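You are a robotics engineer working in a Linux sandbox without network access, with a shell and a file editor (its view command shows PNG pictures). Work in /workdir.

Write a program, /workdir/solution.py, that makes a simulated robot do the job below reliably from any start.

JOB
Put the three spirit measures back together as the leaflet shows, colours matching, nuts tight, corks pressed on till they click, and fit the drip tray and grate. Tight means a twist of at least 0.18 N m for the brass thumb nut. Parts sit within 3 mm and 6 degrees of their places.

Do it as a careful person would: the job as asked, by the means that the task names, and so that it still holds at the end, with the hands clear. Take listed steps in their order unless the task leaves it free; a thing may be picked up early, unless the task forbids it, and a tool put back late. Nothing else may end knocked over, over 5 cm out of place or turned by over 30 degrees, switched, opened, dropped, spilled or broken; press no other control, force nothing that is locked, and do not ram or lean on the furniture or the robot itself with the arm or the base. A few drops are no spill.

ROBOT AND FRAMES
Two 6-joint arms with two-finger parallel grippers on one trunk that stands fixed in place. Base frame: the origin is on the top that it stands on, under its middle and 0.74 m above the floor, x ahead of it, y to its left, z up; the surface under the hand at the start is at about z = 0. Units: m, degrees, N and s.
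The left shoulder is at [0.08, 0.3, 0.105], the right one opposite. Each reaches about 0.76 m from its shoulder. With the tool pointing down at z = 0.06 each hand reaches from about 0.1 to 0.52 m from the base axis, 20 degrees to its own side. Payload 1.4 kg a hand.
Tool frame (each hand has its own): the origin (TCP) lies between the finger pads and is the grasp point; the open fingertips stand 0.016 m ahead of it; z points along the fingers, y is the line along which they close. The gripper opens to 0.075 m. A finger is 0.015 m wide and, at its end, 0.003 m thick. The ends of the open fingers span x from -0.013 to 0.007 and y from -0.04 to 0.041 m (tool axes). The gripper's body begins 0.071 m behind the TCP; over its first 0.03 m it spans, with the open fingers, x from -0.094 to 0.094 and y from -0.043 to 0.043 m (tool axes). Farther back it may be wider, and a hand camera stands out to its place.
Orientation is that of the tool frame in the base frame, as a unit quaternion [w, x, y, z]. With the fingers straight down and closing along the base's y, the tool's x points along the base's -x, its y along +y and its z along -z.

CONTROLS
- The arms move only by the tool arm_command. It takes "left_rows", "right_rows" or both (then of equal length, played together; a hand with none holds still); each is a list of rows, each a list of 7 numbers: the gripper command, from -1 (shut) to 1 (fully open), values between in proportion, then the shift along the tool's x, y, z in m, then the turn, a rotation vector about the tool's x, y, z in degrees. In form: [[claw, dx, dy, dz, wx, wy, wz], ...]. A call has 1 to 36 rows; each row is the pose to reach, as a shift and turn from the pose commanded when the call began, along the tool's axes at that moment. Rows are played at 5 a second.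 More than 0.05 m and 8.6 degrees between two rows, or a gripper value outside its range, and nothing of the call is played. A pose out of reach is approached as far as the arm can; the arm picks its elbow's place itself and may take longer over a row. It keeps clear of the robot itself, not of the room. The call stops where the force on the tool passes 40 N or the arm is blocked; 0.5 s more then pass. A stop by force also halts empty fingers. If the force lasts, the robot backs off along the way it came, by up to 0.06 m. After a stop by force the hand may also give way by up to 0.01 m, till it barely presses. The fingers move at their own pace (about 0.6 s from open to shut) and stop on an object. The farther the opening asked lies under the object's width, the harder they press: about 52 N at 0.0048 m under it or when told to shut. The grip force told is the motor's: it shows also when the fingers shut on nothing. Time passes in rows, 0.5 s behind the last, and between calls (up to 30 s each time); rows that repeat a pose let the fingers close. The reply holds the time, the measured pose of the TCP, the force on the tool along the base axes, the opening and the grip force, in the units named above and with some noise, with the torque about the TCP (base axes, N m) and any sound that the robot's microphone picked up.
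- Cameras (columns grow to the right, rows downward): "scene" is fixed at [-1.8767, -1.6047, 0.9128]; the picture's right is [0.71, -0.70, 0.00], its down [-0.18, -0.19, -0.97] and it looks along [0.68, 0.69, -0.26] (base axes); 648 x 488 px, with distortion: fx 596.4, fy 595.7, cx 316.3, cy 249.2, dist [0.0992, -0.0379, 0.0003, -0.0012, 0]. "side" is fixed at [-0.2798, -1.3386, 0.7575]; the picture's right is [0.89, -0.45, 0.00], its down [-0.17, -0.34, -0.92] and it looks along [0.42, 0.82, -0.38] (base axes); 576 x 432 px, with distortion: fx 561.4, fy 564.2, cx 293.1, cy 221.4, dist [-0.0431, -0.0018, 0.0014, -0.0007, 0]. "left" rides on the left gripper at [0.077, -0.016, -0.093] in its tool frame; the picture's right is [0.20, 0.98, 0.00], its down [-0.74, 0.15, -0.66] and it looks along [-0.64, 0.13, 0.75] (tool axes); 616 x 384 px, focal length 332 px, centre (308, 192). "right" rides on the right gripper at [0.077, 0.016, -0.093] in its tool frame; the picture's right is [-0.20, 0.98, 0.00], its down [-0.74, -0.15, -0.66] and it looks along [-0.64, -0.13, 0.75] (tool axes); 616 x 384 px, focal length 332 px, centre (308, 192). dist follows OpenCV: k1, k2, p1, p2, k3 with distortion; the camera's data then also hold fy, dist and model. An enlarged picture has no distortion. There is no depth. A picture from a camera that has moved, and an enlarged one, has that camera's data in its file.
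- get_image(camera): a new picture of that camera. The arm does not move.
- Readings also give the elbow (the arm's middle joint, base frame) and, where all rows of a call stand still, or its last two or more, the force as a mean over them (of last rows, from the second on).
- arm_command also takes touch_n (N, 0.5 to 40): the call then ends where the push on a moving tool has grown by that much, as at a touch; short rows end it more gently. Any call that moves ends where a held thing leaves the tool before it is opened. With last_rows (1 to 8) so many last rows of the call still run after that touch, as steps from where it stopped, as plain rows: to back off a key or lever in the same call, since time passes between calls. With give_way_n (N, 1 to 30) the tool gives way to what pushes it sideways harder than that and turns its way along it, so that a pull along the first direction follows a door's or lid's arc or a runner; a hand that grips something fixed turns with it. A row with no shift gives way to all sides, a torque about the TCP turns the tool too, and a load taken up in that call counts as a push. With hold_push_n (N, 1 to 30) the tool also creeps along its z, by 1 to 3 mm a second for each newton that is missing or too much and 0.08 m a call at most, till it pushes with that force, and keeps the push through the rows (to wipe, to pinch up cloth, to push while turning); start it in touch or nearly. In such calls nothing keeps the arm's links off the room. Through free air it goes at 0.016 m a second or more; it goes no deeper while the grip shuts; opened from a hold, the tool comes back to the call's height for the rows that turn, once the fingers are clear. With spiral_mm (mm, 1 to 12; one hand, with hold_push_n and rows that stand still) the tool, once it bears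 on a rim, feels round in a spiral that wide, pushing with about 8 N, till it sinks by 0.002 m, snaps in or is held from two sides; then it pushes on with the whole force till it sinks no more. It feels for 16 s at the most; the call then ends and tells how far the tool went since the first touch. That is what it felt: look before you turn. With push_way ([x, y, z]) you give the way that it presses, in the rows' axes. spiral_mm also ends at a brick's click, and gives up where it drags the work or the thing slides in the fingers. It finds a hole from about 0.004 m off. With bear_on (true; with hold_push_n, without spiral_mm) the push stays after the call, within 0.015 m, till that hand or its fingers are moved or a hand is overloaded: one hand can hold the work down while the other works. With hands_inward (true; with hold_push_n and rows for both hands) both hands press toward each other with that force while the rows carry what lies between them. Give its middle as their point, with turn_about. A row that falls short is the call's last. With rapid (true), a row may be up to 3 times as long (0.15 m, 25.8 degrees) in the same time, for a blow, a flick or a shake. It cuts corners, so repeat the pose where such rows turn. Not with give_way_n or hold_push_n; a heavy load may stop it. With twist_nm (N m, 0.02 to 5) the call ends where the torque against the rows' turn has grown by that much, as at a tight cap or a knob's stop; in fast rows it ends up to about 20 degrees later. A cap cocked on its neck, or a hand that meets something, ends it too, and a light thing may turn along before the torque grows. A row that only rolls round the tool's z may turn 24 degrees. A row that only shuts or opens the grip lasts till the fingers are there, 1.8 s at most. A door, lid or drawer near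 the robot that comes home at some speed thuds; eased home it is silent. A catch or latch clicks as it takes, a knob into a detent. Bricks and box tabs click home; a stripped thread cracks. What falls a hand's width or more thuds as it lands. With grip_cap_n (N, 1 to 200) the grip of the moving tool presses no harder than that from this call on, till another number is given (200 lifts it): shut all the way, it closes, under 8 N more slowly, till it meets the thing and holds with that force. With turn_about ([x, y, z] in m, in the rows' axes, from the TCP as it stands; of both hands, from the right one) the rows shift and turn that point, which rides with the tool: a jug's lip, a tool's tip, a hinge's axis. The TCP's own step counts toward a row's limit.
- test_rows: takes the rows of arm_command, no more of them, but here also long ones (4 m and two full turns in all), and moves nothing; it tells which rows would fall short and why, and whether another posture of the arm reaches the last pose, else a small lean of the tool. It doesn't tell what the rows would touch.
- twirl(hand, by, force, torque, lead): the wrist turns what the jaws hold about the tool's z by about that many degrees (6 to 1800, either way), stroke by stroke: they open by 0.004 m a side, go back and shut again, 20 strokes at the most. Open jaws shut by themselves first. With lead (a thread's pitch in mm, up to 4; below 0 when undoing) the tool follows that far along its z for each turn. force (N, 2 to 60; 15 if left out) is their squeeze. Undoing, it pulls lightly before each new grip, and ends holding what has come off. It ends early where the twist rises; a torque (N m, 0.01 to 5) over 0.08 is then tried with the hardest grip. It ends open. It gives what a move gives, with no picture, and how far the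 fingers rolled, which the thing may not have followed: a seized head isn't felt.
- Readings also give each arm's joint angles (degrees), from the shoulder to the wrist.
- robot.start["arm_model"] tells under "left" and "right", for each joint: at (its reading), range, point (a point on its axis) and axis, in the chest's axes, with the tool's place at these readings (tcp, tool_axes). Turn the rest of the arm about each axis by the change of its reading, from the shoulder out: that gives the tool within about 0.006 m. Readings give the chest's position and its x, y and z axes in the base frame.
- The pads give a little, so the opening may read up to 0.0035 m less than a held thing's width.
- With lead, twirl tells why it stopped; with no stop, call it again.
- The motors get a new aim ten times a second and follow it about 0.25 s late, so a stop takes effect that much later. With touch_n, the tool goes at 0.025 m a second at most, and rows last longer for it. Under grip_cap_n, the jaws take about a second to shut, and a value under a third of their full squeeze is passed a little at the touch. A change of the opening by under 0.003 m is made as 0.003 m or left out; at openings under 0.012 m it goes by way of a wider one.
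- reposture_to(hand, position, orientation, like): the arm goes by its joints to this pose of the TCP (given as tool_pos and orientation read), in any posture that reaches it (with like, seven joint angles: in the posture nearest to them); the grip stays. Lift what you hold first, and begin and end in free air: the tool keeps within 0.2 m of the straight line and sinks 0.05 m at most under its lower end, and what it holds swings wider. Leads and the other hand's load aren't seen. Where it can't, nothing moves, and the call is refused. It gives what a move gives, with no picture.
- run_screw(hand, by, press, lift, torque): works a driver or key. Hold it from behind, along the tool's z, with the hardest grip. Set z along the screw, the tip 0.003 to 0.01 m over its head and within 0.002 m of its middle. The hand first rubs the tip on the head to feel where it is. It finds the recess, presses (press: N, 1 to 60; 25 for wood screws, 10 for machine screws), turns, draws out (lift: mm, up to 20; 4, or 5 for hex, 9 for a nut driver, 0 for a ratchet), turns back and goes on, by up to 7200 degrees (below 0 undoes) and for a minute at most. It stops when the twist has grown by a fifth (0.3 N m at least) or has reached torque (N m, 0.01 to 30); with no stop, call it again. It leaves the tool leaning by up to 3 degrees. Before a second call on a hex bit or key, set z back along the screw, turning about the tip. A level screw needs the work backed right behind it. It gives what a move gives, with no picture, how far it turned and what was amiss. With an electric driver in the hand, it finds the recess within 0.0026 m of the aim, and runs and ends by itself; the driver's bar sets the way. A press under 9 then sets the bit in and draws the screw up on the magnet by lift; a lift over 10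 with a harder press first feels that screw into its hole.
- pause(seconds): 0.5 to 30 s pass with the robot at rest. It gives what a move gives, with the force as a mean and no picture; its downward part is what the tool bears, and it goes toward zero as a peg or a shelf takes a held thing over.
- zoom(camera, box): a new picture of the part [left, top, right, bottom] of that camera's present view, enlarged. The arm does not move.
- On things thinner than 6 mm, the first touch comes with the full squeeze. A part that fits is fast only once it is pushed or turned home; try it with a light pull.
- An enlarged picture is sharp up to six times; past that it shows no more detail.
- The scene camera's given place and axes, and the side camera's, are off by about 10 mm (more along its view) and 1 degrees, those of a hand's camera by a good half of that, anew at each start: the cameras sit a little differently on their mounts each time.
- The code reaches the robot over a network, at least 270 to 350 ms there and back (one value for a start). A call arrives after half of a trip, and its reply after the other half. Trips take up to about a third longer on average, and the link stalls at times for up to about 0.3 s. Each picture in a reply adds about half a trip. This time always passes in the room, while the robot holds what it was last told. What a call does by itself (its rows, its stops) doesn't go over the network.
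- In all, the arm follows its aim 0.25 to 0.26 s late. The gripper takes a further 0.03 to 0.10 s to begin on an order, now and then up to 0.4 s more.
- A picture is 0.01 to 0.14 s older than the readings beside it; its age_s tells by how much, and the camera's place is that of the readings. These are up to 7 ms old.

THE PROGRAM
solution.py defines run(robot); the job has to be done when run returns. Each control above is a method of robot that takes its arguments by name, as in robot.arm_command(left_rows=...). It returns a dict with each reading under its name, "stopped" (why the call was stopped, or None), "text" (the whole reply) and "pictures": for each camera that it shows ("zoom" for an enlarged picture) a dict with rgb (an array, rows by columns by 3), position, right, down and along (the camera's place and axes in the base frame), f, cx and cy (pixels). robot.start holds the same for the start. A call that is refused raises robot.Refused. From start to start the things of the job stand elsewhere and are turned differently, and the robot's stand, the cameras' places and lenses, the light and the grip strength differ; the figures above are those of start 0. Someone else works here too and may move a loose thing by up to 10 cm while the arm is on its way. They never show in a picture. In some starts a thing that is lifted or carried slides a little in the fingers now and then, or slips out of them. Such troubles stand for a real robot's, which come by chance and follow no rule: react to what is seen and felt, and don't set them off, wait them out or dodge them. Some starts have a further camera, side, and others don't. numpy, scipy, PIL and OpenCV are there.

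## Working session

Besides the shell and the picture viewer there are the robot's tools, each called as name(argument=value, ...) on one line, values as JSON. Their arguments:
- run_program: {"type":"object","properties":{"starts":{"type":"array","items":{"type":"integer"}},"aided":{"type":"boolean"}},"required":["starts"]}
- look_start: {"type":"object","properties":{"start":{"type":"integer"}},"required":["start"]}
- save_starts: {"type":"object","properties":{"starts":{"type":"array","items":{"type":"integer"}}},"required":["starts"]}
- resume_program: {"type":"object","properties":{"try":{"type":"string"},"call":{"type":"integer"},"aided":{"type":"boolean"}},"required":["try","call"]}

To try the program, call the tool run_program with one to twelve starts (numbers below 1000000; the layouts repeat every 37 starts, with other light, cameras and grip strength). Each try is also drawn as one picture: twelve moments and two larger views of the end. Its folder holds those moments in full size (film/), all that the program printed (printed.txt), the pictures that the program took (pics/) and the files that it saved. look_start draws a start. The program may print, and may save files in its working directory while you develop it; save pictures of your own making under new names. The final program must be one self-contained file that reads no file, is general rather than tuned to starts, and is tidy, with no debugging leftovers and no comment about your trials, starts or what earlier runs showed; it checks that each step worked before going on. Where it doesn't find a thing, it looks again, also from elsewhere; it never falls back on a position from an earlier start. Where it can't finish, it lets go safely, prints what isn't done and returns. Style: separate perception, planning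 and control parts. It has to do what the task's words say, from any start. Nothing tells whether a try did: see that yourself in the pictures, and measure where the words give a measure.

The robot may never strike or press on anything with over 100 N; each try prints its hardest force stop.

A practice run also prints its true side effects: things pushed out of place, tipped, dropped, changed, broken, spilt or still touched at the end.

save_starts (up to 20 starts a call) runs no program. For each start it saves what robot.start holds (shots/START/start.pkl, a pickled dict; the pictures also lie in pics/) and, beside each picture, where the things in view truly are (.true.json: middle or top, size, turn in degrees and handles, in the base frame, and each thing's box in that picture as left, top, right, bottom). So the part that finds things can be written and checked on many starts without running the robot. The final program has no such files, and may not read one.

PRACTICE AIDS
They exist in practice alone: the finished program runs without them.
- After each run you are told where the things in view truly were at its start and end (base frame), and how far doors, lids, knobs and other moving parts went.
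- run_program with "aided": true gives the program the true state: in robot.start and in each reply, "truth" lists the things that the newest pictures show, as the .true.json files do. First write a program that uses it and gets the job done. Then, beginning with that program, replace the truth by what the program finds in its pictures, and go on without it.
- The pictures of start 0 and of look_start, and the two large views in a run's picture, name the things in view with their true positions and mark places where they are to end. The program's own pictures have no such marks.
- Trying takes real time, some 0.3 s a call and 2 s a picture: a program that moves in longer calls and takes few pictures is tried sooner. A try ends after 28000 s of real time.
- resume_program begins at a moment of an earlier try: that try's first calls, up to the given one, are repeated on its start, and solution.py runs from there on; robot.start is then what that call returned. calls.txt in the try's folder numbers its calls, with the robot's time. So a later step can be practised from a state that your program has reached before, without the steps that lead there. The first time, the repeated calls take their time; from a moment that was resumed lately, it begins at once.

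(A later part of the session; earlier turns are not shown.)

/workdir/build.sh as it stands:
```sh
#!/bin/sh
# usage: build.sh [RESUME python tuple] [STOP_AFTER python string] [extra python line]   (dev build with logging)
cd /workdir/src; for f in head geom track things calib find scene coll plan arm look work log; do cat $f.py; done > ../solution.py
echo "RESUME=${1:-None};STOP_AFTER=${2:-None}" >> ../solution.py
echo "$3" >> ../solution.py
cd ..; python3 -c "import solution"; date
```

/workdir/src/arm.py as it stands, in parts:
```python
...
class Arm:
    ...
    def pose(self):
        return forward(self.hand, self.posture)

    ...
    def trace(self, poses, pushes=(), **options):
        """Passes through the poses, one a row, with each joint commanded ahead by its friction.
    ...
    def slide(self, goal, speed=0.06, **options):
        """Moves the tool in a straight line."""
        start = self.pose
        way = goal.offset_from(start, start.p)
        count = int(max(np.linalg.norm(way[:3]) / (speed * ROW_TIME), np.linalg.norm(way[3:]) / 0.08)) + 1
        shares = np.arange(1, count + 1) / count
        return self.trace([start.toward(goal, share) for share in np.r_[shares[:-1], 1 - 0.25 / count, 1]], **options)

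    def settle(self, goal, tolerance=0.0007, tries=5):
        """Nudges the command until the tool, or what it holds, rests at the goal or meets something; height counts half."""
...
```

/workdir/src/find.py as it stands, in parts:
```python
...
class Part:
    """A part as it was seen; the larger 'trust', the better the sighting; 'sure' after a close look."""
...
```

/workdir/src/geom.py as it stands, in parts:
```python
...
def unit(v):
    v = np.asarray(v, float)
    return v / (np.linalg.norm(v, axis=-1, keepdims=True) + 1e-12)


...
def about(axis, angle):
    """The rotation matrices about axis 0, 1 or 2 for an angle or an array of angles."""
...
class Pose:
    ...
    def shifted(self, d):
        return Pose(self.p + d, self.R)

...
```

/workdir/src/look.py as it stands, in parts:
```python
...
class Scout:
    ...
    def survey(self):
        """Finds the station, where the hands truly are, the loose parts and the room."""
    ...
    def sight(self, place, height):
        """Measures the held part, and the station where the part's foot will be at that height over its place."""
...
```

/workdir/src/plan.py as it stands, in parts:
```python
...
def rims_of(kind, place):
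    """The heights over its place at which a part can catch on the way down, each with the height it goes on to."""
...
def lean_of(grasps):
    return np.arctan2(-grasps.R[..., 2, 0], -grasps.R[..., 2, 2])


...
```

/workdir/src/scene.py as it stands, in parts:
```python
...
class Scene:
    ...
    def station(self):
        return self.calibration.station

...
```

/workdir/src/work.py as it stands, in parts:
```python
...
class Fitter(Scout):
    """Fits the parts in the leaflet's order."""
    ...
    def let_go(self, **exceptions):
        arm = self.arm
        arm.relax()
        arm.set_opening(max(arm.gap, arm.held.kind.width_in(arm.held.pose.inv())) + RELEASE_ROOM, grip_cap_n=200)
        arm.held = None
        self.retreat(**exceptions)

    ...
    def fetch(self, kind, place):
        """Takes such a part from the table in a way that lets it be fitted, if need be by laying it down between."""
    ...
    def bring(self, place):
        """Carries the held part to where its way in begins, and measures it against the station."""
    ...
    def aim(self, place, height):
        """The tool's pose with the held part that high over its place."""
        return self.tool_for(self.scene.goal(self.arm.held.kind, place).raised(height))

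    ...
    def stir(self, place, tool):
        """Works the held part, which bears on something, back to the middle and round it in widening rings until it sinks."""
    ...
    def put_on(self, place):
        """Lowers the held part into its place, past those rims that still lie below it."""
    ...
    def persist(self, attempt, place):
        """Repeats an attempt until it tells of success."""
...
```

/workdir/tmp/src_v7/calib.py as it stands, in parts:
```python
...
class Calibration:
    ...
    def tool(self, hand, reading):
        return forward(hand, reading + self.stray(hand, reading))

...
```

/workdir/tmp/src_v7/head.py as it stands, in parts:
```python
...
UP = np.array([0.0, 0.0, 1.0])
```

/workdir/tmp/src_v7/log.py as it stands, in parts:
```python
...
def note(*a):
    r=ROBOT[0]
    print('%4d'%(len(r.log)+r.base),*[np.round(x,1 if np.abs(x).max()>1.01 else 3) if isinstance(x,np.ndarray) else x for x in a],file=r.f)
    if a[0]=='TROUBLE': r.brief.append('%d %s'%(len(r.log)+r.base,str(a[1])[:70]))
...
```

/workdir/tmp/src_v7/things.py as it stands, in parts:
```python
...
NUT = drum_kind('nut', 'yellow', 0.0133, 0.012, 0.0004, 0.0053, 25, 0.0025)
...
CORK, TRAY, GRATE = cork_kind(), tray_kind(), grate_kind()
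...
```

```bash
cd /workdir; cat tmp/exp2.py tmp/exp3.py; cat src/find.py
```

```text
STEPS[:]=STEPS[-2:]
_oi=obstacles_in
def obstacles_in(scene,hand,*a,**k):
    o=_oi(scene,hand,*a,**k)
    if scene.room is not None:
        for c,y in ROD_Y.items():
            for kind in (TUBES[c],HEADS[c],NUT,CORK): o.add_post(*(scene.station@(0,y,0))[:2],kind.half_size[0],goal_of(kind,c).p[2]+kind.height)
    return o
exec(open('/workdir/tmp/exp2.py').read())
_restore=restore
def restore(folder,n):
    w=_restore(folder,129);r=ROBOT[0];r.base=n
    for a in w.arms.values(): a.reply=r.start;a.opening=a.gap;a.fix_command()
    w.arm=w.arms['right'];g=w.scene.candidates(GRATE)[0];w.scene.loose.remove(g);w.look_for_fallen(g)
    return w


# ---------------------------------------------------------------- perception: finding things on the table
# A tint is log(red / green) and log(blue / green); pictures carry it as the difference from the table's.

GREY = np.array([0.17, 0.11])
HUES = {'red': (-19, 15), 'orange': (-49, -19), 'tan': (-67, -49), 'yellow': (-105, -67),
        'green': (-165, -125), 'blue': (105, 155)}
BAND_TINTS = {'red': unit([1.1, 0.0]), 'green': unit([-0.56, -0.42]), 'yellow': unit([0.37, -0.97])}
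OPAQUE = [RING, FLOAT, NUT, CORK, *HEADS.values()]
RESTING = np.array([0.01, 0.01, 0.004, 0.015, 0.015, 0.25])      # how far a part may lie from where it was spotted
ASTRAY = np.array([0.012, 0.012, 0.01, 0.035, 0.035, 0.25])      # and seem to lie, as a far-reaching arm sags
LONG_RESTING = np.array([0.008, 0.012, 0.004, 0.012, 0.03, 0.04])   # the same for a long part, along its own axes
LONG_LEFT = np.array([0.005, 0.008, 0.004, 0.02, 0.1, 0.025])       # and from the place where it was left


def tint_of(rgb):
    tone = np.log(cv2.GaussianBlur(np.asarray(rgb, np.float32), (0, 0), 1.0) + 5)
    return tone[..., 0:3:2] - tone[..., 1:2]


def table_tint(rgb):
    """The commonest greenish tint of a picture."""
    tints, middle = tint_of(rgb).reshape(-1, 2), np.array([-0.14, -0.12], np.float32)
    for radius in (0.12, 0.09, 0.06):
        middle = np.median(tints[np.linalg.norm(tints - middle, axis=1) < radius], axis=0)
    return middle


def bare_mask(picture):
    return (np.linalg.norm(picture.tint, axis=2) < 0.085) & (picture.blocked == 0)


def has_colour(tints, colour):
    red, blue = np.moveaxis(tints - GREY, -1, 0)
    hue, (low, high) = np.degrees(np.arctan2(blue, red)), HUES[colour]
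    return (hue > low) & (hue <= high) & (np.hypot(red, blue) > (0.33 if colour == 'green' else 0.2))


def disc(radius):
    return cv2.getStructuringElement(cv2.MORPH_ELLIPSE, (2 * radius + 1, 2 * radius + 1))


class Part:
    """A part as it was seen; the larger 'trust', the better the sighting; 'sure' after a close look."""

    def __init__(self, kind, pose, trust=1.0):
        self.kind, self.pose, self.trust, self.sure = kind, pose, trust, False

    @property
    def middle(self):
        return self.pose @ self.kind.middle

    @property
    def length(self):
        """The direction of a long part; zero for a round one."""
        return self.pose.R[:, 1] * (not self.kind.round)

    @property
    def upright(self):
        return abs(self.pose.R[2, 2]) > 0.7

    def at_rest(self):
        """The same part in the nearest way of resting on a level top."""
        rest = max(self.kind.rests, key=lambda rest: -abs(rest.R[2, 2] - self.pose.R[2, 2]))
        if not self.upright:
            yaw = heading_of(self.pose.R[:, 2])
        else:
            yaw = 0.0 if self.kind.round else heading_of(self.pose.R[:, 0])
        R = about(2, yaw) @ rest.R
        return Part(self.kind, Pose(self.middle - R @ self.kind.middle, R), self.trust)


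def relatives(kind):
    """The kinds that this one may be mistaken for from afar."""
    if kind in TUBES.values():
        return list(TUBES.values())
    return [other for other in OPAQUE + [TRAY, GRATE] if other.colour == kind.colour]


def within_reach(point):
    return 0.06 < min(np.linalg.norm((point - base)[:2]) for base in ARM_BASE.values()) < 0.72


def turned_about(pose, pivot, degrees):
    return [pose.nudged(np.r_[0, 0, 0, 0, 0, np.radians(turn)], pivot) for turn in degrees]


def resting(rest, point, yaw=0.0):
    return Pose((point[0], point[1], 0), about(2, yaw)) @ rest


def resting_at(picture, pixel, kind, rest, yaw=0.0):
    """The pose of a part on the table whose middle shows at that pixel."""
    return resting(rest, picture.on_level(pixel, (rest @ kind.middle)[2]), yaw)


def ways_to_rest(kind, step=np.pi / 6):
    """Each rest with the yaws that look different."""
    lying = [(rest, np.arange(0, 2 * np.pi, step) if abs(rest.R[2, 2]) < 0.5 else [0.0]) for rest in kind.rests]
    return [(rest, yaw) for rest, yaws in lying for yaw in yaws]


def tints_at(picture, points):
    """The tints at those of the points that show."""
    pixels = picture.project(points)
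    return picture.sample(picture.tint, pixels[None])[0][picture.shows(pixels)]


def band_share(picture, kind, pose):
    """From 0 to 1: how clearly the near side of a tube shows bands of its colour in their places."""
    around = heading_of(pose.inv() @ picture.camera.p) + np.linspace(-1.0, 1.0, 11)
    ring = np.c_[np.cos(around), np.sin(around), 0 * around] * kind.half_size[0]
    shares = []
    for z in (np.mean(BAND), kind.height - np.mean(BAND)):
        band, below, above = (tints_at(picture, pose @ (ring + (z + dz) * UP)) for dz in (0, -0.008, 0.008))
        if min(len(band), len(below), len(above)) > 2:
            contrast = np.median(band, axis=0) - np.median(np.vstack([below, above]), axis=0)
            shares.append(np.clip((3 * contrast @ BAND_TINTS[kind.colour] - 2 * np.linalg.norm(contrast)) / 0.06, 0, 1))
    return np.mean(shares) if shares else 0.0


def colour_share(picture, kind, pose):
    """From 0 to 1: how much of an opaque part shows its colour."""
    tints = tints_at(picture, pose @ (kind.middle + (kind.hull - kind.middle) * (0.8, 0.8, 0.5)))
    return min(1.0, has_colour(tints, kind.colour).mean() / 0.6) if len(tints) else 0.0


def outline_mask(picture, kind, pose, grow=0.0):
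    """The pixels that a part covers, when it is grown on all sides."""
    pixels = picture.project(pose @ (kind.hull + grow * unit(kind.hull - kind.middle) + grow * np.sign(kind.hull) * (not kind.round)))
    mask = np.zeros_like(picture.blocked)
    cv2.fillConvexPoly(mask, cv2.convexHull(pixels.clip(-2e4, 2e4).round().astype(np.int32)), 1)
    return (mask > 0) & (picture.blocked == 0)


def lies_free(picture, kind, pose):
    """From 0 to 1: whether there is table round the part, and whether that shows through it if it is a tube."""
    inside, off_table = outline_mask(picture, kind, pose), np.linalg.norm(picture.tint, axis=2)
    rim = outline_mask(picture, kind, pose, 0.012) & ~outline_mask(picture, kind, pose, 0.004)
    if not inside.any() or not rim.any():
        return 0.0
    clear = np.mean(off_table[inside] < 0.1)
    filling = clear - 0.2 if kind in TUBES.values() else 1.0 if kind is GRATE and pose.R[2, 2] < 0.7 else 0.7 - clear
    return np.clip(min(np.mean(off_table[rim] < 0.085) - 0.5, filling) / 0.3, 0, 1)


def likeness(picture, kind, fit):
    """From 0 to 1: how well the fitted part agrees with the picture in edges and in colour."""
    if fit.count < 12:
        return 0.0
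    if not kind.round:
        return fit.support
    return fit.support * (0.5 + 0.5 * (band_share if kind in TUBES.values() else colour_share)(picture, kind, fit.pose))


def fit_part(picture, kind, pose, reach, spread=RESTING, turns=(0,), others=()):
    """The part near that pose; it is sought in one picture and then fitted to the others as well."""
    middle = pose @ kind.middle
    fit = fit_shape([picture, *others], kind.shape, pose, spread, middle, reach, turned_about(pose, middle, turns), 0.0012)
    return Part(kind, fit.pose, likeness(picture, kind, fit))


def seek_round(picture, kind, pose):
    """The round part near that pose, even if the camera is some way from where it is taken to be."""
    fit = seek_shape([picture], kind.shape, pose, ASTRAY, pose @ kind.middle, 0.03)
    return Part(kind, fit.pose, likeness(picture, kind, fit))


def seek_long(pictures, kind, pose, spread, reach=0.025):
    """The long part near that pose; it is sought in the first picture and then fitted to them all."""
    axes = np.kron(np.eye(2), about(2, heading_of(pose.R[:, 1]) - np.pi / 2))
    fit = seek_shape(pictures, kind.shape, pose, axes @ covariance_of(spread) @ axes.T, pose @ kind.middle, reach)
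    lengthwise = fit.pose.R[:, 1]
    ends_shown = min(1.0, 0.0007 ** 2 * lengthwise @ fit.information[:3, :3] @ lengthwise)
    return Part(kind, fit.pose, likeness(pictures[0], kind, fit) * ends_shown)


def identify(picture, part, kinds):
    """Of those kinds, the one that explains a close picture of a spotted part best, with its pose."""
    def attempts(kind, rest):
        if not kind.round:
            poses = [resting(rest, part.middle, heading_of(part.length) + turn) for turn in (np.pi / 2, -np.pi / 2)]
            return [seek_long([picture], kind, pose, LONG_RESTING) for pose in poses[:1 if rest is kind.rests[0] else 2]]
        lying = abs(rest.R[2, 2]) < 0.5
        return [fit_part(picture, kind, resting(rest, part.middle, yaw), 0.02 + kind.height / 4, turns=range(-40, 41, 10) if lying else (0,))
                for yaw in np.arange(4 if lying else 1) * np.pi / 2]

    options = [option for kind in kinds for option in attempts(kind, kind.rests[kind is CORK])]
    if max(option.trust for option in options) < 0.72:
        options += [option for kind in kinds for rest in kind.rests if rest is not kind.rests[kind is CORK]
                    for option in attempts(kind, rest)]
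    return max(options, key=lambda option: option.trust).at_rest()


def seek_over(picture, kind, goal, highest):
    """The round part that has been left at its goal, or hangs over it, up to so high and perhaps askew."""
    options = []
    for height in np.arange(0, highest, 0.012):
        level = goal.raised(height)
        middle = level @ kind.middle
        askew = [level.nudged(np.r_[0, 0, 0, tilt * np.cos(way), tilt * np.sin(way), 0], middle)
                 for tilt in (0.2, 0.4) for way in np.arange(8) * np.pi / 4]
        for starts in ([level], askew):
            fit = fit_shape([picture], kind.shape, level, [0.003, 0.003, 0.01, 0.2, 0.2, 0.05], middle, 0.008, starts, 0.0012)
            options.append(Part(kind, fit.pose, likeness(picture, kind, fit)))
    return max(options, key=lambda part: part.trust)


def opaque_parts(picture):
    """The coloured parts that lie free in the picture, told apart by hue and outline."""
    bare, found = bare_mask(picture), []
    for colour in HUES:
        mask = cv2.morphologyEx(has_colour(picture.tint, colour).astype(np.uint8), cv2.MORPH_OPEN, disc(1))
        for contour in cv2.findContours(mask, cv2.RETR_EXTERNAL, cv2.CHAIN_APPROX_NONE)[0]:
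            outline = cv2.convexHull(contour)[:, 0].astype(np.float32)
            moments = cv2.moments(outline)
            if moments['m00'] < 40:
                continue
            pixel = np.array([moments['m10'], moments['m01']]) / moments['m00']
            outward = unit(contour[:, 0] - pixel)
            around = contour[:, 0] + 5 * outward
            if picture.ray(pixel)[2] > -0.3 or picture.shows(around).mean() < 0.8:
                continue
            if picture.sample(bare.astype(np.uint8), around[None]).mean() < 0.4:
                continue
            options = []
            for kind in (kind for kind in OPAQUE if kind.colour == colour):
                for rest, yaw in ways_to_rest(kind):
                    pose = resting_at(picture, pixel, kind, rest, yaw)
                    model = cv2.convexHull(picture.project(pose @ kind.hull).astype(np.float32))
                    shared = cv2.intersectConvexConvex(outline, model)[0]
                    overlap = shared / (moments['m00'] + cv2.contourArea(model) - shared)
                    usual = rest is kind.rests[kind is CORK]
                    options.append(Part(kind, pose, overlap - 0.08 * (not usual)))
            found.append(max(options, key=lambda part: part.trust))
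    return [part for part in found if part.trust > 0.62 and within_reach(part.middle)]


def tube_parts(picture, kinds, toppled):
    """The tubes of those kinds in the picture: fine lines on the table that fit a tube's outline and bands."""
    detail = np.linalg.norm(cv2.GaussianBlur(picture.tone, (0, 0), 0.6) - cv2.GaussianBlur(picture.tone, (0, 0), 2.5), axis=2)
    solid = ((np.linalg.norm(picture.tint, axis=2) > 0.1) | (picture.blocked > 0)).astype(np.uint8)
    free = cv2.dilate(cv2.morphologyEx(solid, cv2.MORPH_OPEN, disc(4)), disc(5)) == 0
    if not free.any():
        return []
    size = 0.012 * picture.f / picture.camera.p[2]
    lines = cv2.GaussianBlur(np.minimum(detail - np.median(detail[free]), 0.04) * free, (0, 0), size)
    v, u = np.nonzero((lines == cv2.dilate(lines, disc(int(size)))) & (lines > 0.004))
    found = []
    for pixel in np.c_[u, v][np.argsort(-lines[v, u])][:8]:
        if picture.ray(pixel)[2] < -0.4 and within_reach(picture.on_level(pixel, 0.03)):
            options = [fit_part(picture, kind, resting_at(picture, pixel, kind, Pose()), 0.025) for kind in kinds]
            options += [fit_part(picture, kind, resting_at(picture, pixel, kind, kind.rests[1], yaw), 0.03, turns=range(-25, 26, 10))
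                        for kind in kinds if toppled for yaw in np.arange(3) * np.pi / 3]
            found.append(max(options, key=lambda part: part.trust))
            found[-1].trust *= lies_free(picture, found[-1].kind, found[-1].pose)
    return [part for part in found if part.trust > 0.2]


class Ground:
    """The table from above, put together from pictures: where it was seen bare, and where only covered."""

    def __init__(self, frame, low, high, step):
        self.frame, self.low, self.step = frame, np.array(low), step
        x, y = np.meshgrid(np.arange(low[0], high[0], step), np.arange(low[1], high[1], step), indexing='ij')
        self.points = frame @ np.stack([x, y, 0 * x], axis=-1)
        self.bare, self.grey = np.zeros((2,) + x.shape, bool)

    def take_in(self, pictures):
        for picture in pictures:
            pixels = picture.project(self.points)
            shown, tint = picture.shows(pixels), picture.sample(picture.tint, pixels)
            self.bare |= shown & (np.linalg.norm(tint, axis=2) < 0.085)
            self.grey |= shown & (np.linalg.norm(tint - GREY, axis=2) < 0.14)
        self.grey &= ~self.bare

    def cells(self, points):
        index = np.round(((self.frame.inv() @ points)[..., :2] - self.low) / self.step).astype(int)
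        return tuple(np.moveaxis(np.clip(index, 0, np.subtract(self.bare.shape, 1)), -1, 0))

    def near(self, point, radius):
        return np.linalg.norm(self.points[..., :2] - point[:2], axis=2) < radius

    def slabs(self, half_size, count, border=0.006):
        """The likeliest poses of a rectangle that is grey inside its border and has bare table round it, the best first."""
        margin = int((np.hypot(*half_size) + 0.03) / self.step)
        x, y = np.mgrid[-margin:margin + 1, -margin:margin + 1] * self.step
        grey, bare = self.grey.astype(np.float32), self.bare.astype(np.float32)
        yaws, scores = np.radians(np.arange(0, 180, 4)), []
        for yaw in yaws:
            out = np.maximum(np.abs(x * np.cos(yaw) + y * np.sin(yaw)) - half_size[0],
                             np.abs(y * np.cos(yaw) - x * np.sin(yaw)) - half_size[1])
            inside, rim = ((mask / mask.sum()).astype(np.float32) for mask in (out < -border, (out > 0.004) & (out < 0.022)))
            scores.append(np.minimum(cv2.filter2D(grey - bare, -1, inside), cv2.filter2D(bare - grey, -1, rim) + 0.15))
        best, poses = np.max(scores, axis=0), []
        for base in ARM_BASE.values():
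            best[self.near(base, 0.09)] = -1
        while len(poses) < count and best.max() > 0.3:
            cell = np.unravel_index(best.argmax(), best.shape)
            poses.append(Pose(self.points[cell], about(2, yaws[np.argmax([score[cell] for score in scores])])))
            best[self.near(self.points[cell], 0.1)] = -1
        return poses


def clearest(pictures, points, count):
    """The pictures that show the points best."""
    def merit(picture):
        return picture.shows(picture.project(points)).mean() - 0.5 * np.linalg.norm(picture.camera.p - points.mean(0))
    return sorted(pictures, key=merit, reverse=True)[:count]


def ground_of(pictures, level=0.0):
    ground = Ground(Pose(level * UP), (-0.3, -0.85), (0.85, 0.85), 0.005)
    ground.take_in(pictures)
    return ground


def find_station(pictures):
    """How well the station fits one hand's pictures, and its pose in them."""
    middle, half = np.add(PLATE_LOW, PLATE_HIGH) / 2 * (1, 1, 0), np.subtract(PLATE_HIGH, PLATE_LOW)[:2] / 2
    shape, found = base_shape(), [(0.0, None)]
    for slab in ground_of(pictures).slabs(half, 2):
        for pose in turned_about(slab @ Pose(-middle), slab.p, (0, 180)):
            for picture in clearest(pictures, pose @ shape.rows[::20, :3], 2):
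                fit = fit_shape([picture], shape, pose, [0.03, 0.03, 0.02, 0.06, 0.06, 0.3], reach=0.04, blur=0.006,
                                starts=turned_about(pose, slab.p, range(-20, 21, 4)))
                found.append((fit.support * min(1, fit.count / 400), fit.pose))
    return max(found, key=lambda pair: pair[0])


def long_parts(pictures, toppled):
    """The tray and the grate, as far as the pictures show them. Those given as toppled are also sought on their edges."""
    def best(picture, options):
        part = max(options, key=lambda part: part.trust)
        part.trust *= picture.shows(picture.project(part.pose @ part.kind.cells)).mean() * lies_free(picture, part.kind, part.pose)
        return part

    found = []
    for slab in ground_of(pictures).slabs((0.025, 0.108), 4):
        for picture in clearest(pictures, slab @ (TRAY.cells * (1.3, 1.1, 1)), 2):
            found.append(best(picture, [fit_part(picture, kind, slab, 0.02, turns=range(-8, 9, 2)) for kind in (TRAY, GRATE)]))
    for kind, picture in itertools.product(toppled, pictures):
        for slab in ground_of([picture], kind.half_size[0]).slabs((0.025, 0.108), 2, 0.022):
            poses = [resting(kind.rests[1], slab.p, heading_of(slab.R[:, 0]) + turn) for turn in (0, np.pi)]
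            found.append(best(picture, [seek_long([picture], kind, pose, LONG_RESTING * (1, 2, 1, 1, 1, 2), 0.03) for pose in poses]))
    return [part for part in found if part.trust > 0.45]


class Room:
    """What stands on and behind the table besides the job's things, as a field of distances.

    Whatever hides the table is taken to rise steeply from its front edge; behind the table stands the wall."""

    STEP, STEEPNESS, LOW_THING = 0.01, 3.3, 0.03

    def __init__(self, station):
        self.ground = Ground(station, (-0.9, -1.1), (0.7, 1.2), self.STEP)
        self.known, self.height, self.field = np.zeros_like(self.ground.bare), None, None
        self.known[self.ground.cells(station @ np.mgrid[-0.1:0.09:0.02, -0.14:0.15:0.02, 0:1].reshape(3, -1).T)] = True

    def take_in(self, pictures, parts):
        ground = self.ground
        ground.take_in(pictures)
        for part in parts:
            self.known[ground.cells(part.pose @ part.kind.cells)] = True
        clear = ndimage.binary_opening(ground.bare, disc(1)) | ndimage.binary_dilation(self.known, disc(3))
        for point in (np.zeros(3), *ARM_BASE.values()):
            clear |= ground.near(point, 0.13)
        row = np.arange(len(clear))[:, None]
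        last_clear = np.maximum.accumulate(np.where(clear, row, -1), axis=0)
        height = np.where(last_clear < 0, 0, (row - last_clear) * self.STEP * self.STEEPNESS)
        self.height = np.maximum(ndimage.grey_opening(height, size=(1, 6)), height.clip(None, self.LOW_THING))
        back = last_clear[-1]
        self.height[int(np.median(back[back > np.percentile(back, 90) - 8])):] = 1
        free = (np.arange(70) + 0.5) * self.STEP > self.height[..., None]
        self.field = ((ndimage.distance_transform_edt(free) - 0.7) * self.STEP).astype(np.float32)

    def distance(self, points):
        cells = (self.ground.frame.inv() @ points - (*self.ground.low, self.STEP / 2)) / self.STEP
        return ndimage.map_coordinates(self.field, cells.T, order=1, mode='nearest')
```

```bash
cd /workdir; cat > tmp/exp4.py <<'E'
def s_old(w,place,tool,i):
    if i>0: return False
    radius=.004
    w.arm.trace([tool.shifted(about(2,t)[:,0]*radius*np.sin(t/6)) for t in np.linspace(0,6*np.pi,31)[1:]]);return True
def s_closed(w,place,tool,i):
    if i>0: return False
    w.stir(place,tool);return True
def raster(F):
    def f(w,place,tool,i):
        if i>2: return False
        aside=(0,.005,-.005)[i]
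        arm=w.arm;tool=w.aim(place,w.height(place));across=unit(tool.R[:,1]*(1,1,0));steps=np.arange(1,19)[:,None]
        shifts=.005*np.sin(steps*np.pi/3)*np.cross(across,UP)+aside*np.sin(steps*np.pi/18)*across
        arm.trace([tool.shifted(s) for s in shifts],[(-F*UP,arm.held.pose.p)]*18);return True
    return f
STR=dict(old=s_old,closed=s_closed,r3=raster(3),r15=raster(1.5))
def work(w):
    w.survey();rnd=np.random.default_rng(int(1e4*w.scene.station.p[0]))
    for kind,place in ((CORK,'red'),(NUT,'yellow')):
        def go():
            w.fetch(kind,place);w.bring(place);return True
        w.persist(go,place)
        arm=w.arm;rim,end=rims_of(kind,place)[0]
        lean=int(np.degrees(lean_of(arm.pose)) if 0 else np.degrees(np.arcsin(arm.pose.R[2,0].clip(-1,1))))
        for trial in range(6):
            arm.slide(w.aim(place,rim+.006));w.sight(place,rim);held=arm.held
            a=rnd.uniform(0,2*np.pi);d=rnd.uniform(.003,.0045)*np.array([np.cos(a),np.sin(a),0]);local=np.array([d@np.cross(unit(arm.pose.R[:,1]*(1,1,0)),UP),d@unit(arm.pose.R[:,1]*(1,1,0))])
            for name in rnd.permutation(list(STR)):
                arm.held=Part(kind,held.pose.shifted(arm.pose.R.T@d))
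                arm.slide(w.aim(place,rim+.006));arm.settle(w.aim(place,rim+.003))
                height=max(end,w.height(place)-.015);tool=w.aim(place,height-.003);i=0;hs=[]
                while True:
                    arm.slide(tool,.025);hs.append(round(w.height(place)*1000,1))
                    ok=w.height(place)<height+.004
                    if ok or not STR[name](w,place,tool,i): break
                    hs.append(round(w.height(place)*1000,1));i+=1
                note('TRIAL',kind.name,lean,name,int(ok),i,(local*1000).round(1),[float(h) for h in hs])
                arm.held=held
                if ok and i==0: break
        arm.slide(w.aim(place,rim+.006));w.put_on(place);w.scene.fitted.append((kind,place));w.let_go(bare=place)
Fitter.work=work
E
./build.sh None None "exec(open('/workdir/tmp/exp4.py').read())"
```

```text
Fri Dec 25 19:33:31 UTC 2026
```

run_program(starts=[37,41,44,46,51,53], aided=true)

```text
start 37: the program ran to its end; ended at 907 s after 470 calls; force stops 0; side effects: none; picture: runs/034_start37/film.png
truly, at the start (base frame, m): orange seal ring middle [0.464, -0.259, 0.004], turned 13.0 degrees; blue float middle [0.318, 0.267, 0.009], turned 101.0 degrees; red-banded sight tube middle [0.137, -0.072, 0.028], turned 174.0 degrees; red measure head middle [0.365, -0.374, 0.01], turned -139.0 degrees; orange seal ring middle [0.479, -0.179, 0.004], turned 2.0 degrees; blue float middle [0.245, 0.231, 0.009], turned 172.0 degrees; green-banded sight tube middle [0.517, -0.114, 0.035], turned 93.0 degrees; orange seal ring middle [0.247, 0.303, 0.004], turned 6.0 degrees; blue float middle [0.435, 0.158, 0.009], turned 101.0 degrees; yellow-banded sight tube middle [0.312, 0.049, 0.045], turned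 178.0 degrees; yellow measure head middle [0.18, -0.139, 0.01], turned -108.0 degrees; black drip tray middle [0.569, 0.113, 0.009], turned 59.0 degrees; steel drip grate middle [0.473, -0.464, 0.013], turned -106.0 degrees; brass thumb nut middle [0.159, -0.384, 0.006], turned -69.0 degrees; bottle cork middle [0.365, 0.036, 0.012], turned 90.0 degrees; brass thumb nut middle [0.101, -0.466, 0.006], turned 6.0 degrees
truly, at the end (base frame, m): orange seal ring middle [0.464, -0.259, 0.004], turned 13.0 degrees; blue float middle [0.318, 0.267, 0.009], turned 101.0 degrees; red-banded sight tube middle [0.137, -0.072, 0.028], turned 174.0 degrees; red measure head middle [0.365, -0.374, 0.01], turned -139.0 degrees; orange seal ring middle [0.479, -0.179, 0.004], turned 2.0 degrees; blue float middle [0.245, 0.231, 0.009], turned 172.0 degrees; green-banded sight tube middle [0.517, -0.114, 0.035], turned 93.0 degrees; orange seal ring middle [0.247, 0.303, 0.004], turned 6.0 degrees; yellow-banded sight tube middle [0.312, 0.049, 0.045], turned 178.0 degrees; yellow measure head middle [0.18, -0.139, 0.01], turned -108.0 degrees; black drip tray middle [0.569, 0.113, 0.009], turned 59.0 degrees; steel drip grate middle [0.473, -0.464, 0.013], turned -106.0 degrees; brass thumb nut middle [0.159, -0.384, 0.006], turned -69.0 degrees; bottle cork middle [0.365, 0.036, 0.012], turned 90.0 degrees; brass thumb nut middle [0.101, -0.466, 0.006], turned 6.0 degrees; bottle cork middle [0.319, -0.439, 0.012], turned 69.0 degrees
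t=906 calls=470 64 the cork is no longer there

start 41: the program ran to its end; ended at 479 s after 235 calls; force stops 0; side effects: none; picture: runs/034_start41/film.png
truly, at the start (base frame, m): orange seal ring middle [0.413, 0.115, 0.004], turned -104.0 degrees; blue float middle [0.506, 0.09, 0.009], turned 154.0 degrees; red-banded sight tube middle [0.357, 0.349, 0.028], turned 31.0 degrees; red measure head middle [0.299, -0.048, 0.01], turned 96.0 degrees; green-banded sight tube middle [0.43, 0.342, 0.035], turned -59.0 degrees; green measure head middle [0.167, 0.218, 0.01], turned -155.0 degrees; orange seal ring middle [0.114, 0.561, 0.004], turned -72.0 degrees; yellow-banded sight tube middle [0.292, 0.507, 0.045], turned -24.0 degrees; yellow measure head middle [0.124, 0.042, 0.01], turned 67.0 degrees; black drip tray middle [0.591, 0.224, 0.009], turned -95.0 degrees; steel drip grate middle [0.457, -0.086, 0.013], turned -95.0 degrees; brass thumb nut middle [0.48, 0.195, 0.006], turned -102.0 degrees; brass thumb nut middle [0.459, -0.236, 0.006], turned 84.0 degrees; bottle cork middle [0.184, -0.142, 0.012], turned -99.0 degrees; brass thumb nut middle [0.1, -0.148, 0.006], turned -13.0 degrees; bottle cork middle [0.281, -0.139, 0.012], turned 168.0 degrees
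truly, at the end (base frame, m): blue float middle [0.506, 0.09, 0.009], turned 154.0 degrees; red-banded sight tube middle [0.357, 0.349, 0.028], turned 31.0 degrees; red measure head middle [0.299, -0.048, 0.01], turned 96.0 degrees; orange seal ring middle [0.177, 0.382, 0.004], turned -27.0 degrees; blue float middle [0.244, 0.319, 0.009], turned -111.0 degrees; green-banded sight tube middle [0.43, 0.342, 0.035], turned -59.0 degrees; green measure head middle [0.167, 0.218, 0.01], turned -155.0 degrees; orange seal ring middle [0.114, 0.561, 0.004], turned -72.0 degrees; blue float middle [0.275, 0.367, 0.009], turned 0.0 degrees; yellow measure head middle [0.124, 0.042, 0.01], turned 67.0 degrees; black drip tray middle [0.591, 0.224, 0.009], turned -95.0 degrees; steel drip grate middle [0.457, -0.086, 0.013], turned -95.0 degrees; brass thumb nut middle [0.48, 0.195, 0.006], turned -102.0 degrees; bottle cork middle [0.284, -0.239, 0.012], turned -56.0 degrees; brass thumb nut middle [0.459, -0.236, 0.006], turned 84.0 degrees; bottle cork middle [0.345, 0.235, 0.187], turned -111.0 degrees
Stopped, because the right arm was held up: stopped in row 1 (right hand): the arm was blocked; the commanded pose is now the measured one. Not done: ring (red), ring (green), ring (yellow), float (red), float (green), float (yellow), red tube (red), green tube (green), yellow tube (yellow), red head (red), green head (green), yellow head (yellow), nut (red), nut (green), nut (yellow), cork (red), cork (green), cork (yellow), tray (front), grate (front).
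t=478 calls=235

start 44: the program ran to its end; ended at 869 s after 462 calls; force stops 0; side effects: none; picture: runs/034_start44/film.png
truly, at the start (base frame, m): orange seal ring middle [0.231, 0.296, 0.004], turned -148.0 degrees; blue float middle [0.186, 0.468, 0.009], turned 76.0 degrees; red-banded sight tube middle [0.448, 0.468, 0.028], turned -79.0 degrees; red measure head middle [0.069, -0.156, 0.01], turned -2.0 degrees; orange seal ring middle [0.07, 0.083, 0.004], turned 86.0 degrees; blue float middle [-0.027, 0.322, 0.009], turned 74.0 degrees; green-banded sight tube middle [0.183, 0.553, 0.035], turned -167.0 degrees; green measure head middle [0.441, 0.056, 0.01], turned -88.0 degrees; orange seal ring middle [0.121, 0.209, 0.004], turned -2.0 degrees; yellow-banded sight tube middle [0.361, 0.406, 0.045], turned 82.0 degrees; yellow measure head middle [0.322, -0.138, 0.01], turned -74.0 degrees; black drip tray middle [0.487, 0.23, 0.009], turned 129.0 degrees; steel drip grate middle [0.398, -0.094, 0.013], turned -95.0 degrees; brass thumb nut middle [0.459, -0.326, 0.006], turned -116.0 degrees; bottle cork middle [0.082, 0.017, 0.012], turned -77.0 degrees; brass thumb nut middle [0.37, -0.34, 0.006], turned -126.0 degrees
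truly, at the end (base frame, m): orange seal ring middle [0.231, 0.296, 0.004], turned -148.0 degrees; red-banded sight tube middle [0.448, 0.468, 0.028], turned -79.0 degrees; red measure head middle [0.069, -0.156, 0.01], turned -2.0 degrees; orange seal ring middle [0.07, 0.083, 0.004], turned 86.0 degrees; blue float middle [-0.027, 0.322, 0.009], turned 74.0 degrees; green-banded sight tube middle [0.183, 0.553, 0.035], turned -167.0 degrees; green measure head middle [0.441, 0.056, 0.01], turned -88.0 degrees; orange seal ring middle [0.121, 0.209, 0.004], turned -2.0 degrees; yellow-banded sight tube middle [0.361, 0.406, 0.045], turned 82.0 degrees; yellow measure head middle [0.322, -0.138, 0.01], turned -74.0 degrees; black drip tray middle [0.487, 0.23, 0.009], turned 129.0 degrees; steel drip grate middle [0.398, -0.094, 0.013], turned -95.0 degrees; brass thumb nut middle [0.459, -0.326, 0.006], turned -116.0 degrees; bottle cork middle [0.082, 0.017, 0.012], turned -77.0 degrees; brass thumb nut middle [0.37, -0.34, 0.006], turned -126.0 degrees; bottle cork middle [0.295, 0.185, 0.187], turned -114.0 degrees
t=868 calls=462

start 46: the program ran to its end; ended at 941 s after 489 calls; force stops 0; side effects: none; picture: runs/034_start46/film.png
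truly, at the start (base frame, m): orange seal ring middle [0.177, 0.106, 0.004], turned 126.0 degrees; blue float middle [0.156, 0.525, 0.009], turned 105.0 degrees; orange seal ring middle [0.579, 0.326, 0.004], turned 126.0 degrees; blue float middle [0.469, 0.388, 0.009], turned 146.0 degrees; green-banded sight tube middle [0.341, 0.368, 0.035], turned -127.0 degrees; green measure head middle [0.452, 0.082, 0.01], turned 28.0 degrees; orange seal ring middle [0.163, 0.446, 0.004], turned 172.0 degrees; blue float middle [0.456, 0.299, 0.009], turned 72.0 degrees; yellow-banded sight tube middle [0.473, 0.169, 0.045], turned 149.0 degrees; yellow measure head middle [0.334, -0.04, 0.01], turned -108.0 degrees; black drip tray middle [0.468, 0.521, 0.009], turned 19.0 degrees; steel drip grate middle [0.436, -0.229, 0.013], turned -85.0 degrees; brass thumb nut middle [0.278, -0.117, 0.006], turned -156.0 degrees; bottle cork middle [0.536, 0.239, 0.012], turned -91.0 degrees; brass thumb nut middle [0.207, -0.121, 0.006], turned -38.0 degrees; bottle cork middle [0.102, 0.054, 0.012], turned -139.0 degrees
truly, at the end (base frame, m): orange seal ring middle [0.177, 0.106, 0.004], turned 126.0 degrees; blue float middle [0.156, 0.525, 0.009], turned 105.0 degrees; red-banded sight tube middle [0.158, 0.317, 0.028], turned -164.0 degrees; red measure head middle [0.339, -0.212, 0.01], turned -169.0 degrees; orange seal ring middle [0.579, 0.326, 0.004], turned 126.0 degrees; blue float middle [0.469, 0.388, 0.009], turned 146.0 degrees; green-banded sight tube middle [0.341, 0.368, 0.035], turned -127.0 degrees; green measure head middle [0.452, 0.082, 0.01], turned 28.0 degrees; blue float middle [0.456, 0.299, 0.009], turned 72.0 degrees; yellow-banded sight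 tube middle [0.473, 0.169, 0.045], turned 149.0 degrees; yellow measure head middle [0.334, -0.04, 0.01], turned -108.0 degrees; black drip tray middle [0.468, 0.521, 0.009], turned 19.0 degrees; steel drip grate middle [0.436, -0.229, 0.013], turned -85.0 degrees; bottle cork middle [0.536, 0.239, 0.012], turned -91.0 degrees; bottle cork middle [0.345, 0.235, 0.187], turned -111.0 degrees; brass thumb nut middle [0.345, 0.065, 0.201], turned 63.0 degrees
t=940 calls=489

start 51: the program ran to its end; ended at 879 s after 491 calls; force stops 0; side effects: none; picture: runs/034_start51/film.png
truly, at the start (base frame, m): orange seal ring middle [0.176, -0.067, 0.004], turned 96.0 degrees; blue float middle [0.157, 0.262, 0.009], turned 91.0 degrees; red-banded sight tube middle [0.167, 0.06, 0.028], turned -121.0 degrees; red measure head middle [0.189, -0.157, 0.01], turned 110.0 degrees; orange seal ring middle [0.249, 0.287, 0.004], turned 1.0 degrees; blue float middle [0.333, 0.17, 0.009], turned -87.0 degrees; green-banded sight tube middle [0.359, 0.269, 0.035], turned 34.0 degrees; green measure head middle [0.384, -0.388, 0.01], turned -91.0 degrees; orange seal ring middle [0.122, 0.161, 0.004], turned 134.0 degrees; yellow-banded sight tube middle [0.152, 0.376, 0.045], turned 143.0 degrees; yellow measure head middle [0.263, -0.393, 0.01], turned -116.0 degrees; black drip tray middle [0.543, 0.186, 0.009], turned -65.0 degrees; steel drip grate middle [0.445, -0.325, 0.013], turned -90.0 degrees; brass thumb nut middle [0.069, -0.142, 0.006], turned -69.0 degrees; bottle cork middle [0.534, -0.001, 0.012], turned 63.0 degrees; brass thumb nut middle [0.248, -0.269, 0.006], turned 112.0 degrees
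truly, at the end (base frame, m): orange seal ring middle [0.176, -0.067, 0.004], turned 96.0 degrees; red-banded sight tube middle [0.167, 0.06, 0.028], turned -121.0 degrees; red measure head middle [0.189, -0.157, 0.01], turned 110.0 degrees; orange seal ring middle [0.249, 0.287, 0.004], turned 1.0 degrees; blue float middle [0.333, 0.17, 0.009], turned -87.0 degrees; green-banded sight tube middle [0.359, 0.269, 0.035], turned 34.0 degrees; green measure head middle [0.384, -0.388, 0.01], turned -91.0 degrees; orange seal ring middle [0.122, 0.161, 0.004], turned 134.0 degrees; yellow measure head middle [0.263, -0.393, 0.01], turned -116.0 degrees; black drip tray middle [0.543, 0.186, 0.009], turned -65.0 degrees; steel drip grate middle [0.445, -0.325, 0.013], turned -90.0 degrees; brass thumb nut middle [0.069, -0.142, 0.006], turned -69.0 degrees; bottle cork middle [0.534, -0.001, 0.012], turned 63.0 degrees; brass thumb nut middle [0.248, -0.269, 0.006], turned 112.0 degrees; bottle cork middle [0.345, 0.035, 0.187], turned -131.0 degrees; brass thumb nut middle [0.345, -0.135, 0.201], turned 102.0 degrees
t=878 calls=491 64 the cork is no longer there

start 53: the program ran to its end; ended at 948 s after 498 calls; force stops 0; side effects: none; picture: runs/034_start53/film.png
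truly, at the start (base frame, m): orange seal ring middle [0.408, 0.345, 0.004], turned -38.0 degrees; blue float middle [0.478, 0.039, 0.009], turned -27.0 degrees; red-banded sight tube middle [0.595, 0.242, 0.028], turned 97.0 degrees; red measure head middle [0.392, -0.309, 0.01], turned 123.0 degrees; orange seal ring middle [0.333, 0.447, 0.004], turned 56.0 degrees; blue float middle [0.522, 0.102, 0.009], turned 73.0 degrees; green-banded sight tube middle [0.292, 0.571, 0.035], turned 176.0 degrees; green measure head middle [0.154, 0.042, 0.01], turned -47.0 degrees; orange seal ring middle [0.173, 0.241, 0.004], turned 117.0 degrees; blue float middle [0.299, 0.366, 0.009], turned -143.0 degrees; yellow-banded sight tube middle [0.467, 0.151, 0.045], turned 2.0 degrees; yellow measure head middle [0.101, -0.088, 0.01], turned 137.0 degrees; black drip tray middle [0.505, 0.531, 0.009], turned 97.0 degrees; steel drip grate middle [0.443, -0.119, 0.013], turned -93.0 degrees; brass thumb nut middle [0.299, -0.052, 0.006], turned 135.0 degrees; bottle cork middle [0.502, -0.038, 0.012], turned 100.0 degrees
truly, at the end (base frame, m): orange seal ring middle [0.408, 0.345, 0.004], turned -38.0 degrees; blue float middle [0.478, 0.039, 0.009], turned -27.0 degrees; red-banded sight tube middle [0.595, 0.242, 0.028], turned 97.0 degrees; red measure head middle [0.392, -0.309, 0.01], turned 123.0 degrees; orange seal ring middle [0.333, 0.447, 0.004], turned 56.0 degrees; green-banded sight tube middle [0.292, 0.571, 0.035], turned 176.0 degrees; green measure head middle [0.154, 0.042, 0.01], turned -47.0 degrees; orange seal ring middle [0.173, 0.241, 0.004], turned 117.0 degrees; blue float middle [0.299, 0.366, 0.009], turned -143.0 degrees; yellow-banded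 sight tube middle [0.467, 0.151, 0.045], turned 2.0 degrees; yellow measure head middle [0.101, -0.088, 0.01], turned 137.0 degrees; black drip tray middle [0.505, 0.531, 0.009], turned 97.0 degrees; steel drip grate middle [0.443, -0.119, 0.013], turned -93.0 degrees; brass thumb nut middle [0.299, -0.052, 0.006], turned 135.0 degrees; bottle cork middle [0.502, -0.038, 0.012], turned 100.0 degrees; brass thumb nut middle [0.345, 0.065, 0.201], turned -146.0 degrees
t=947 calls=498 305 the left arm was held up: stopped in row 4 (left hand): the held thing
```

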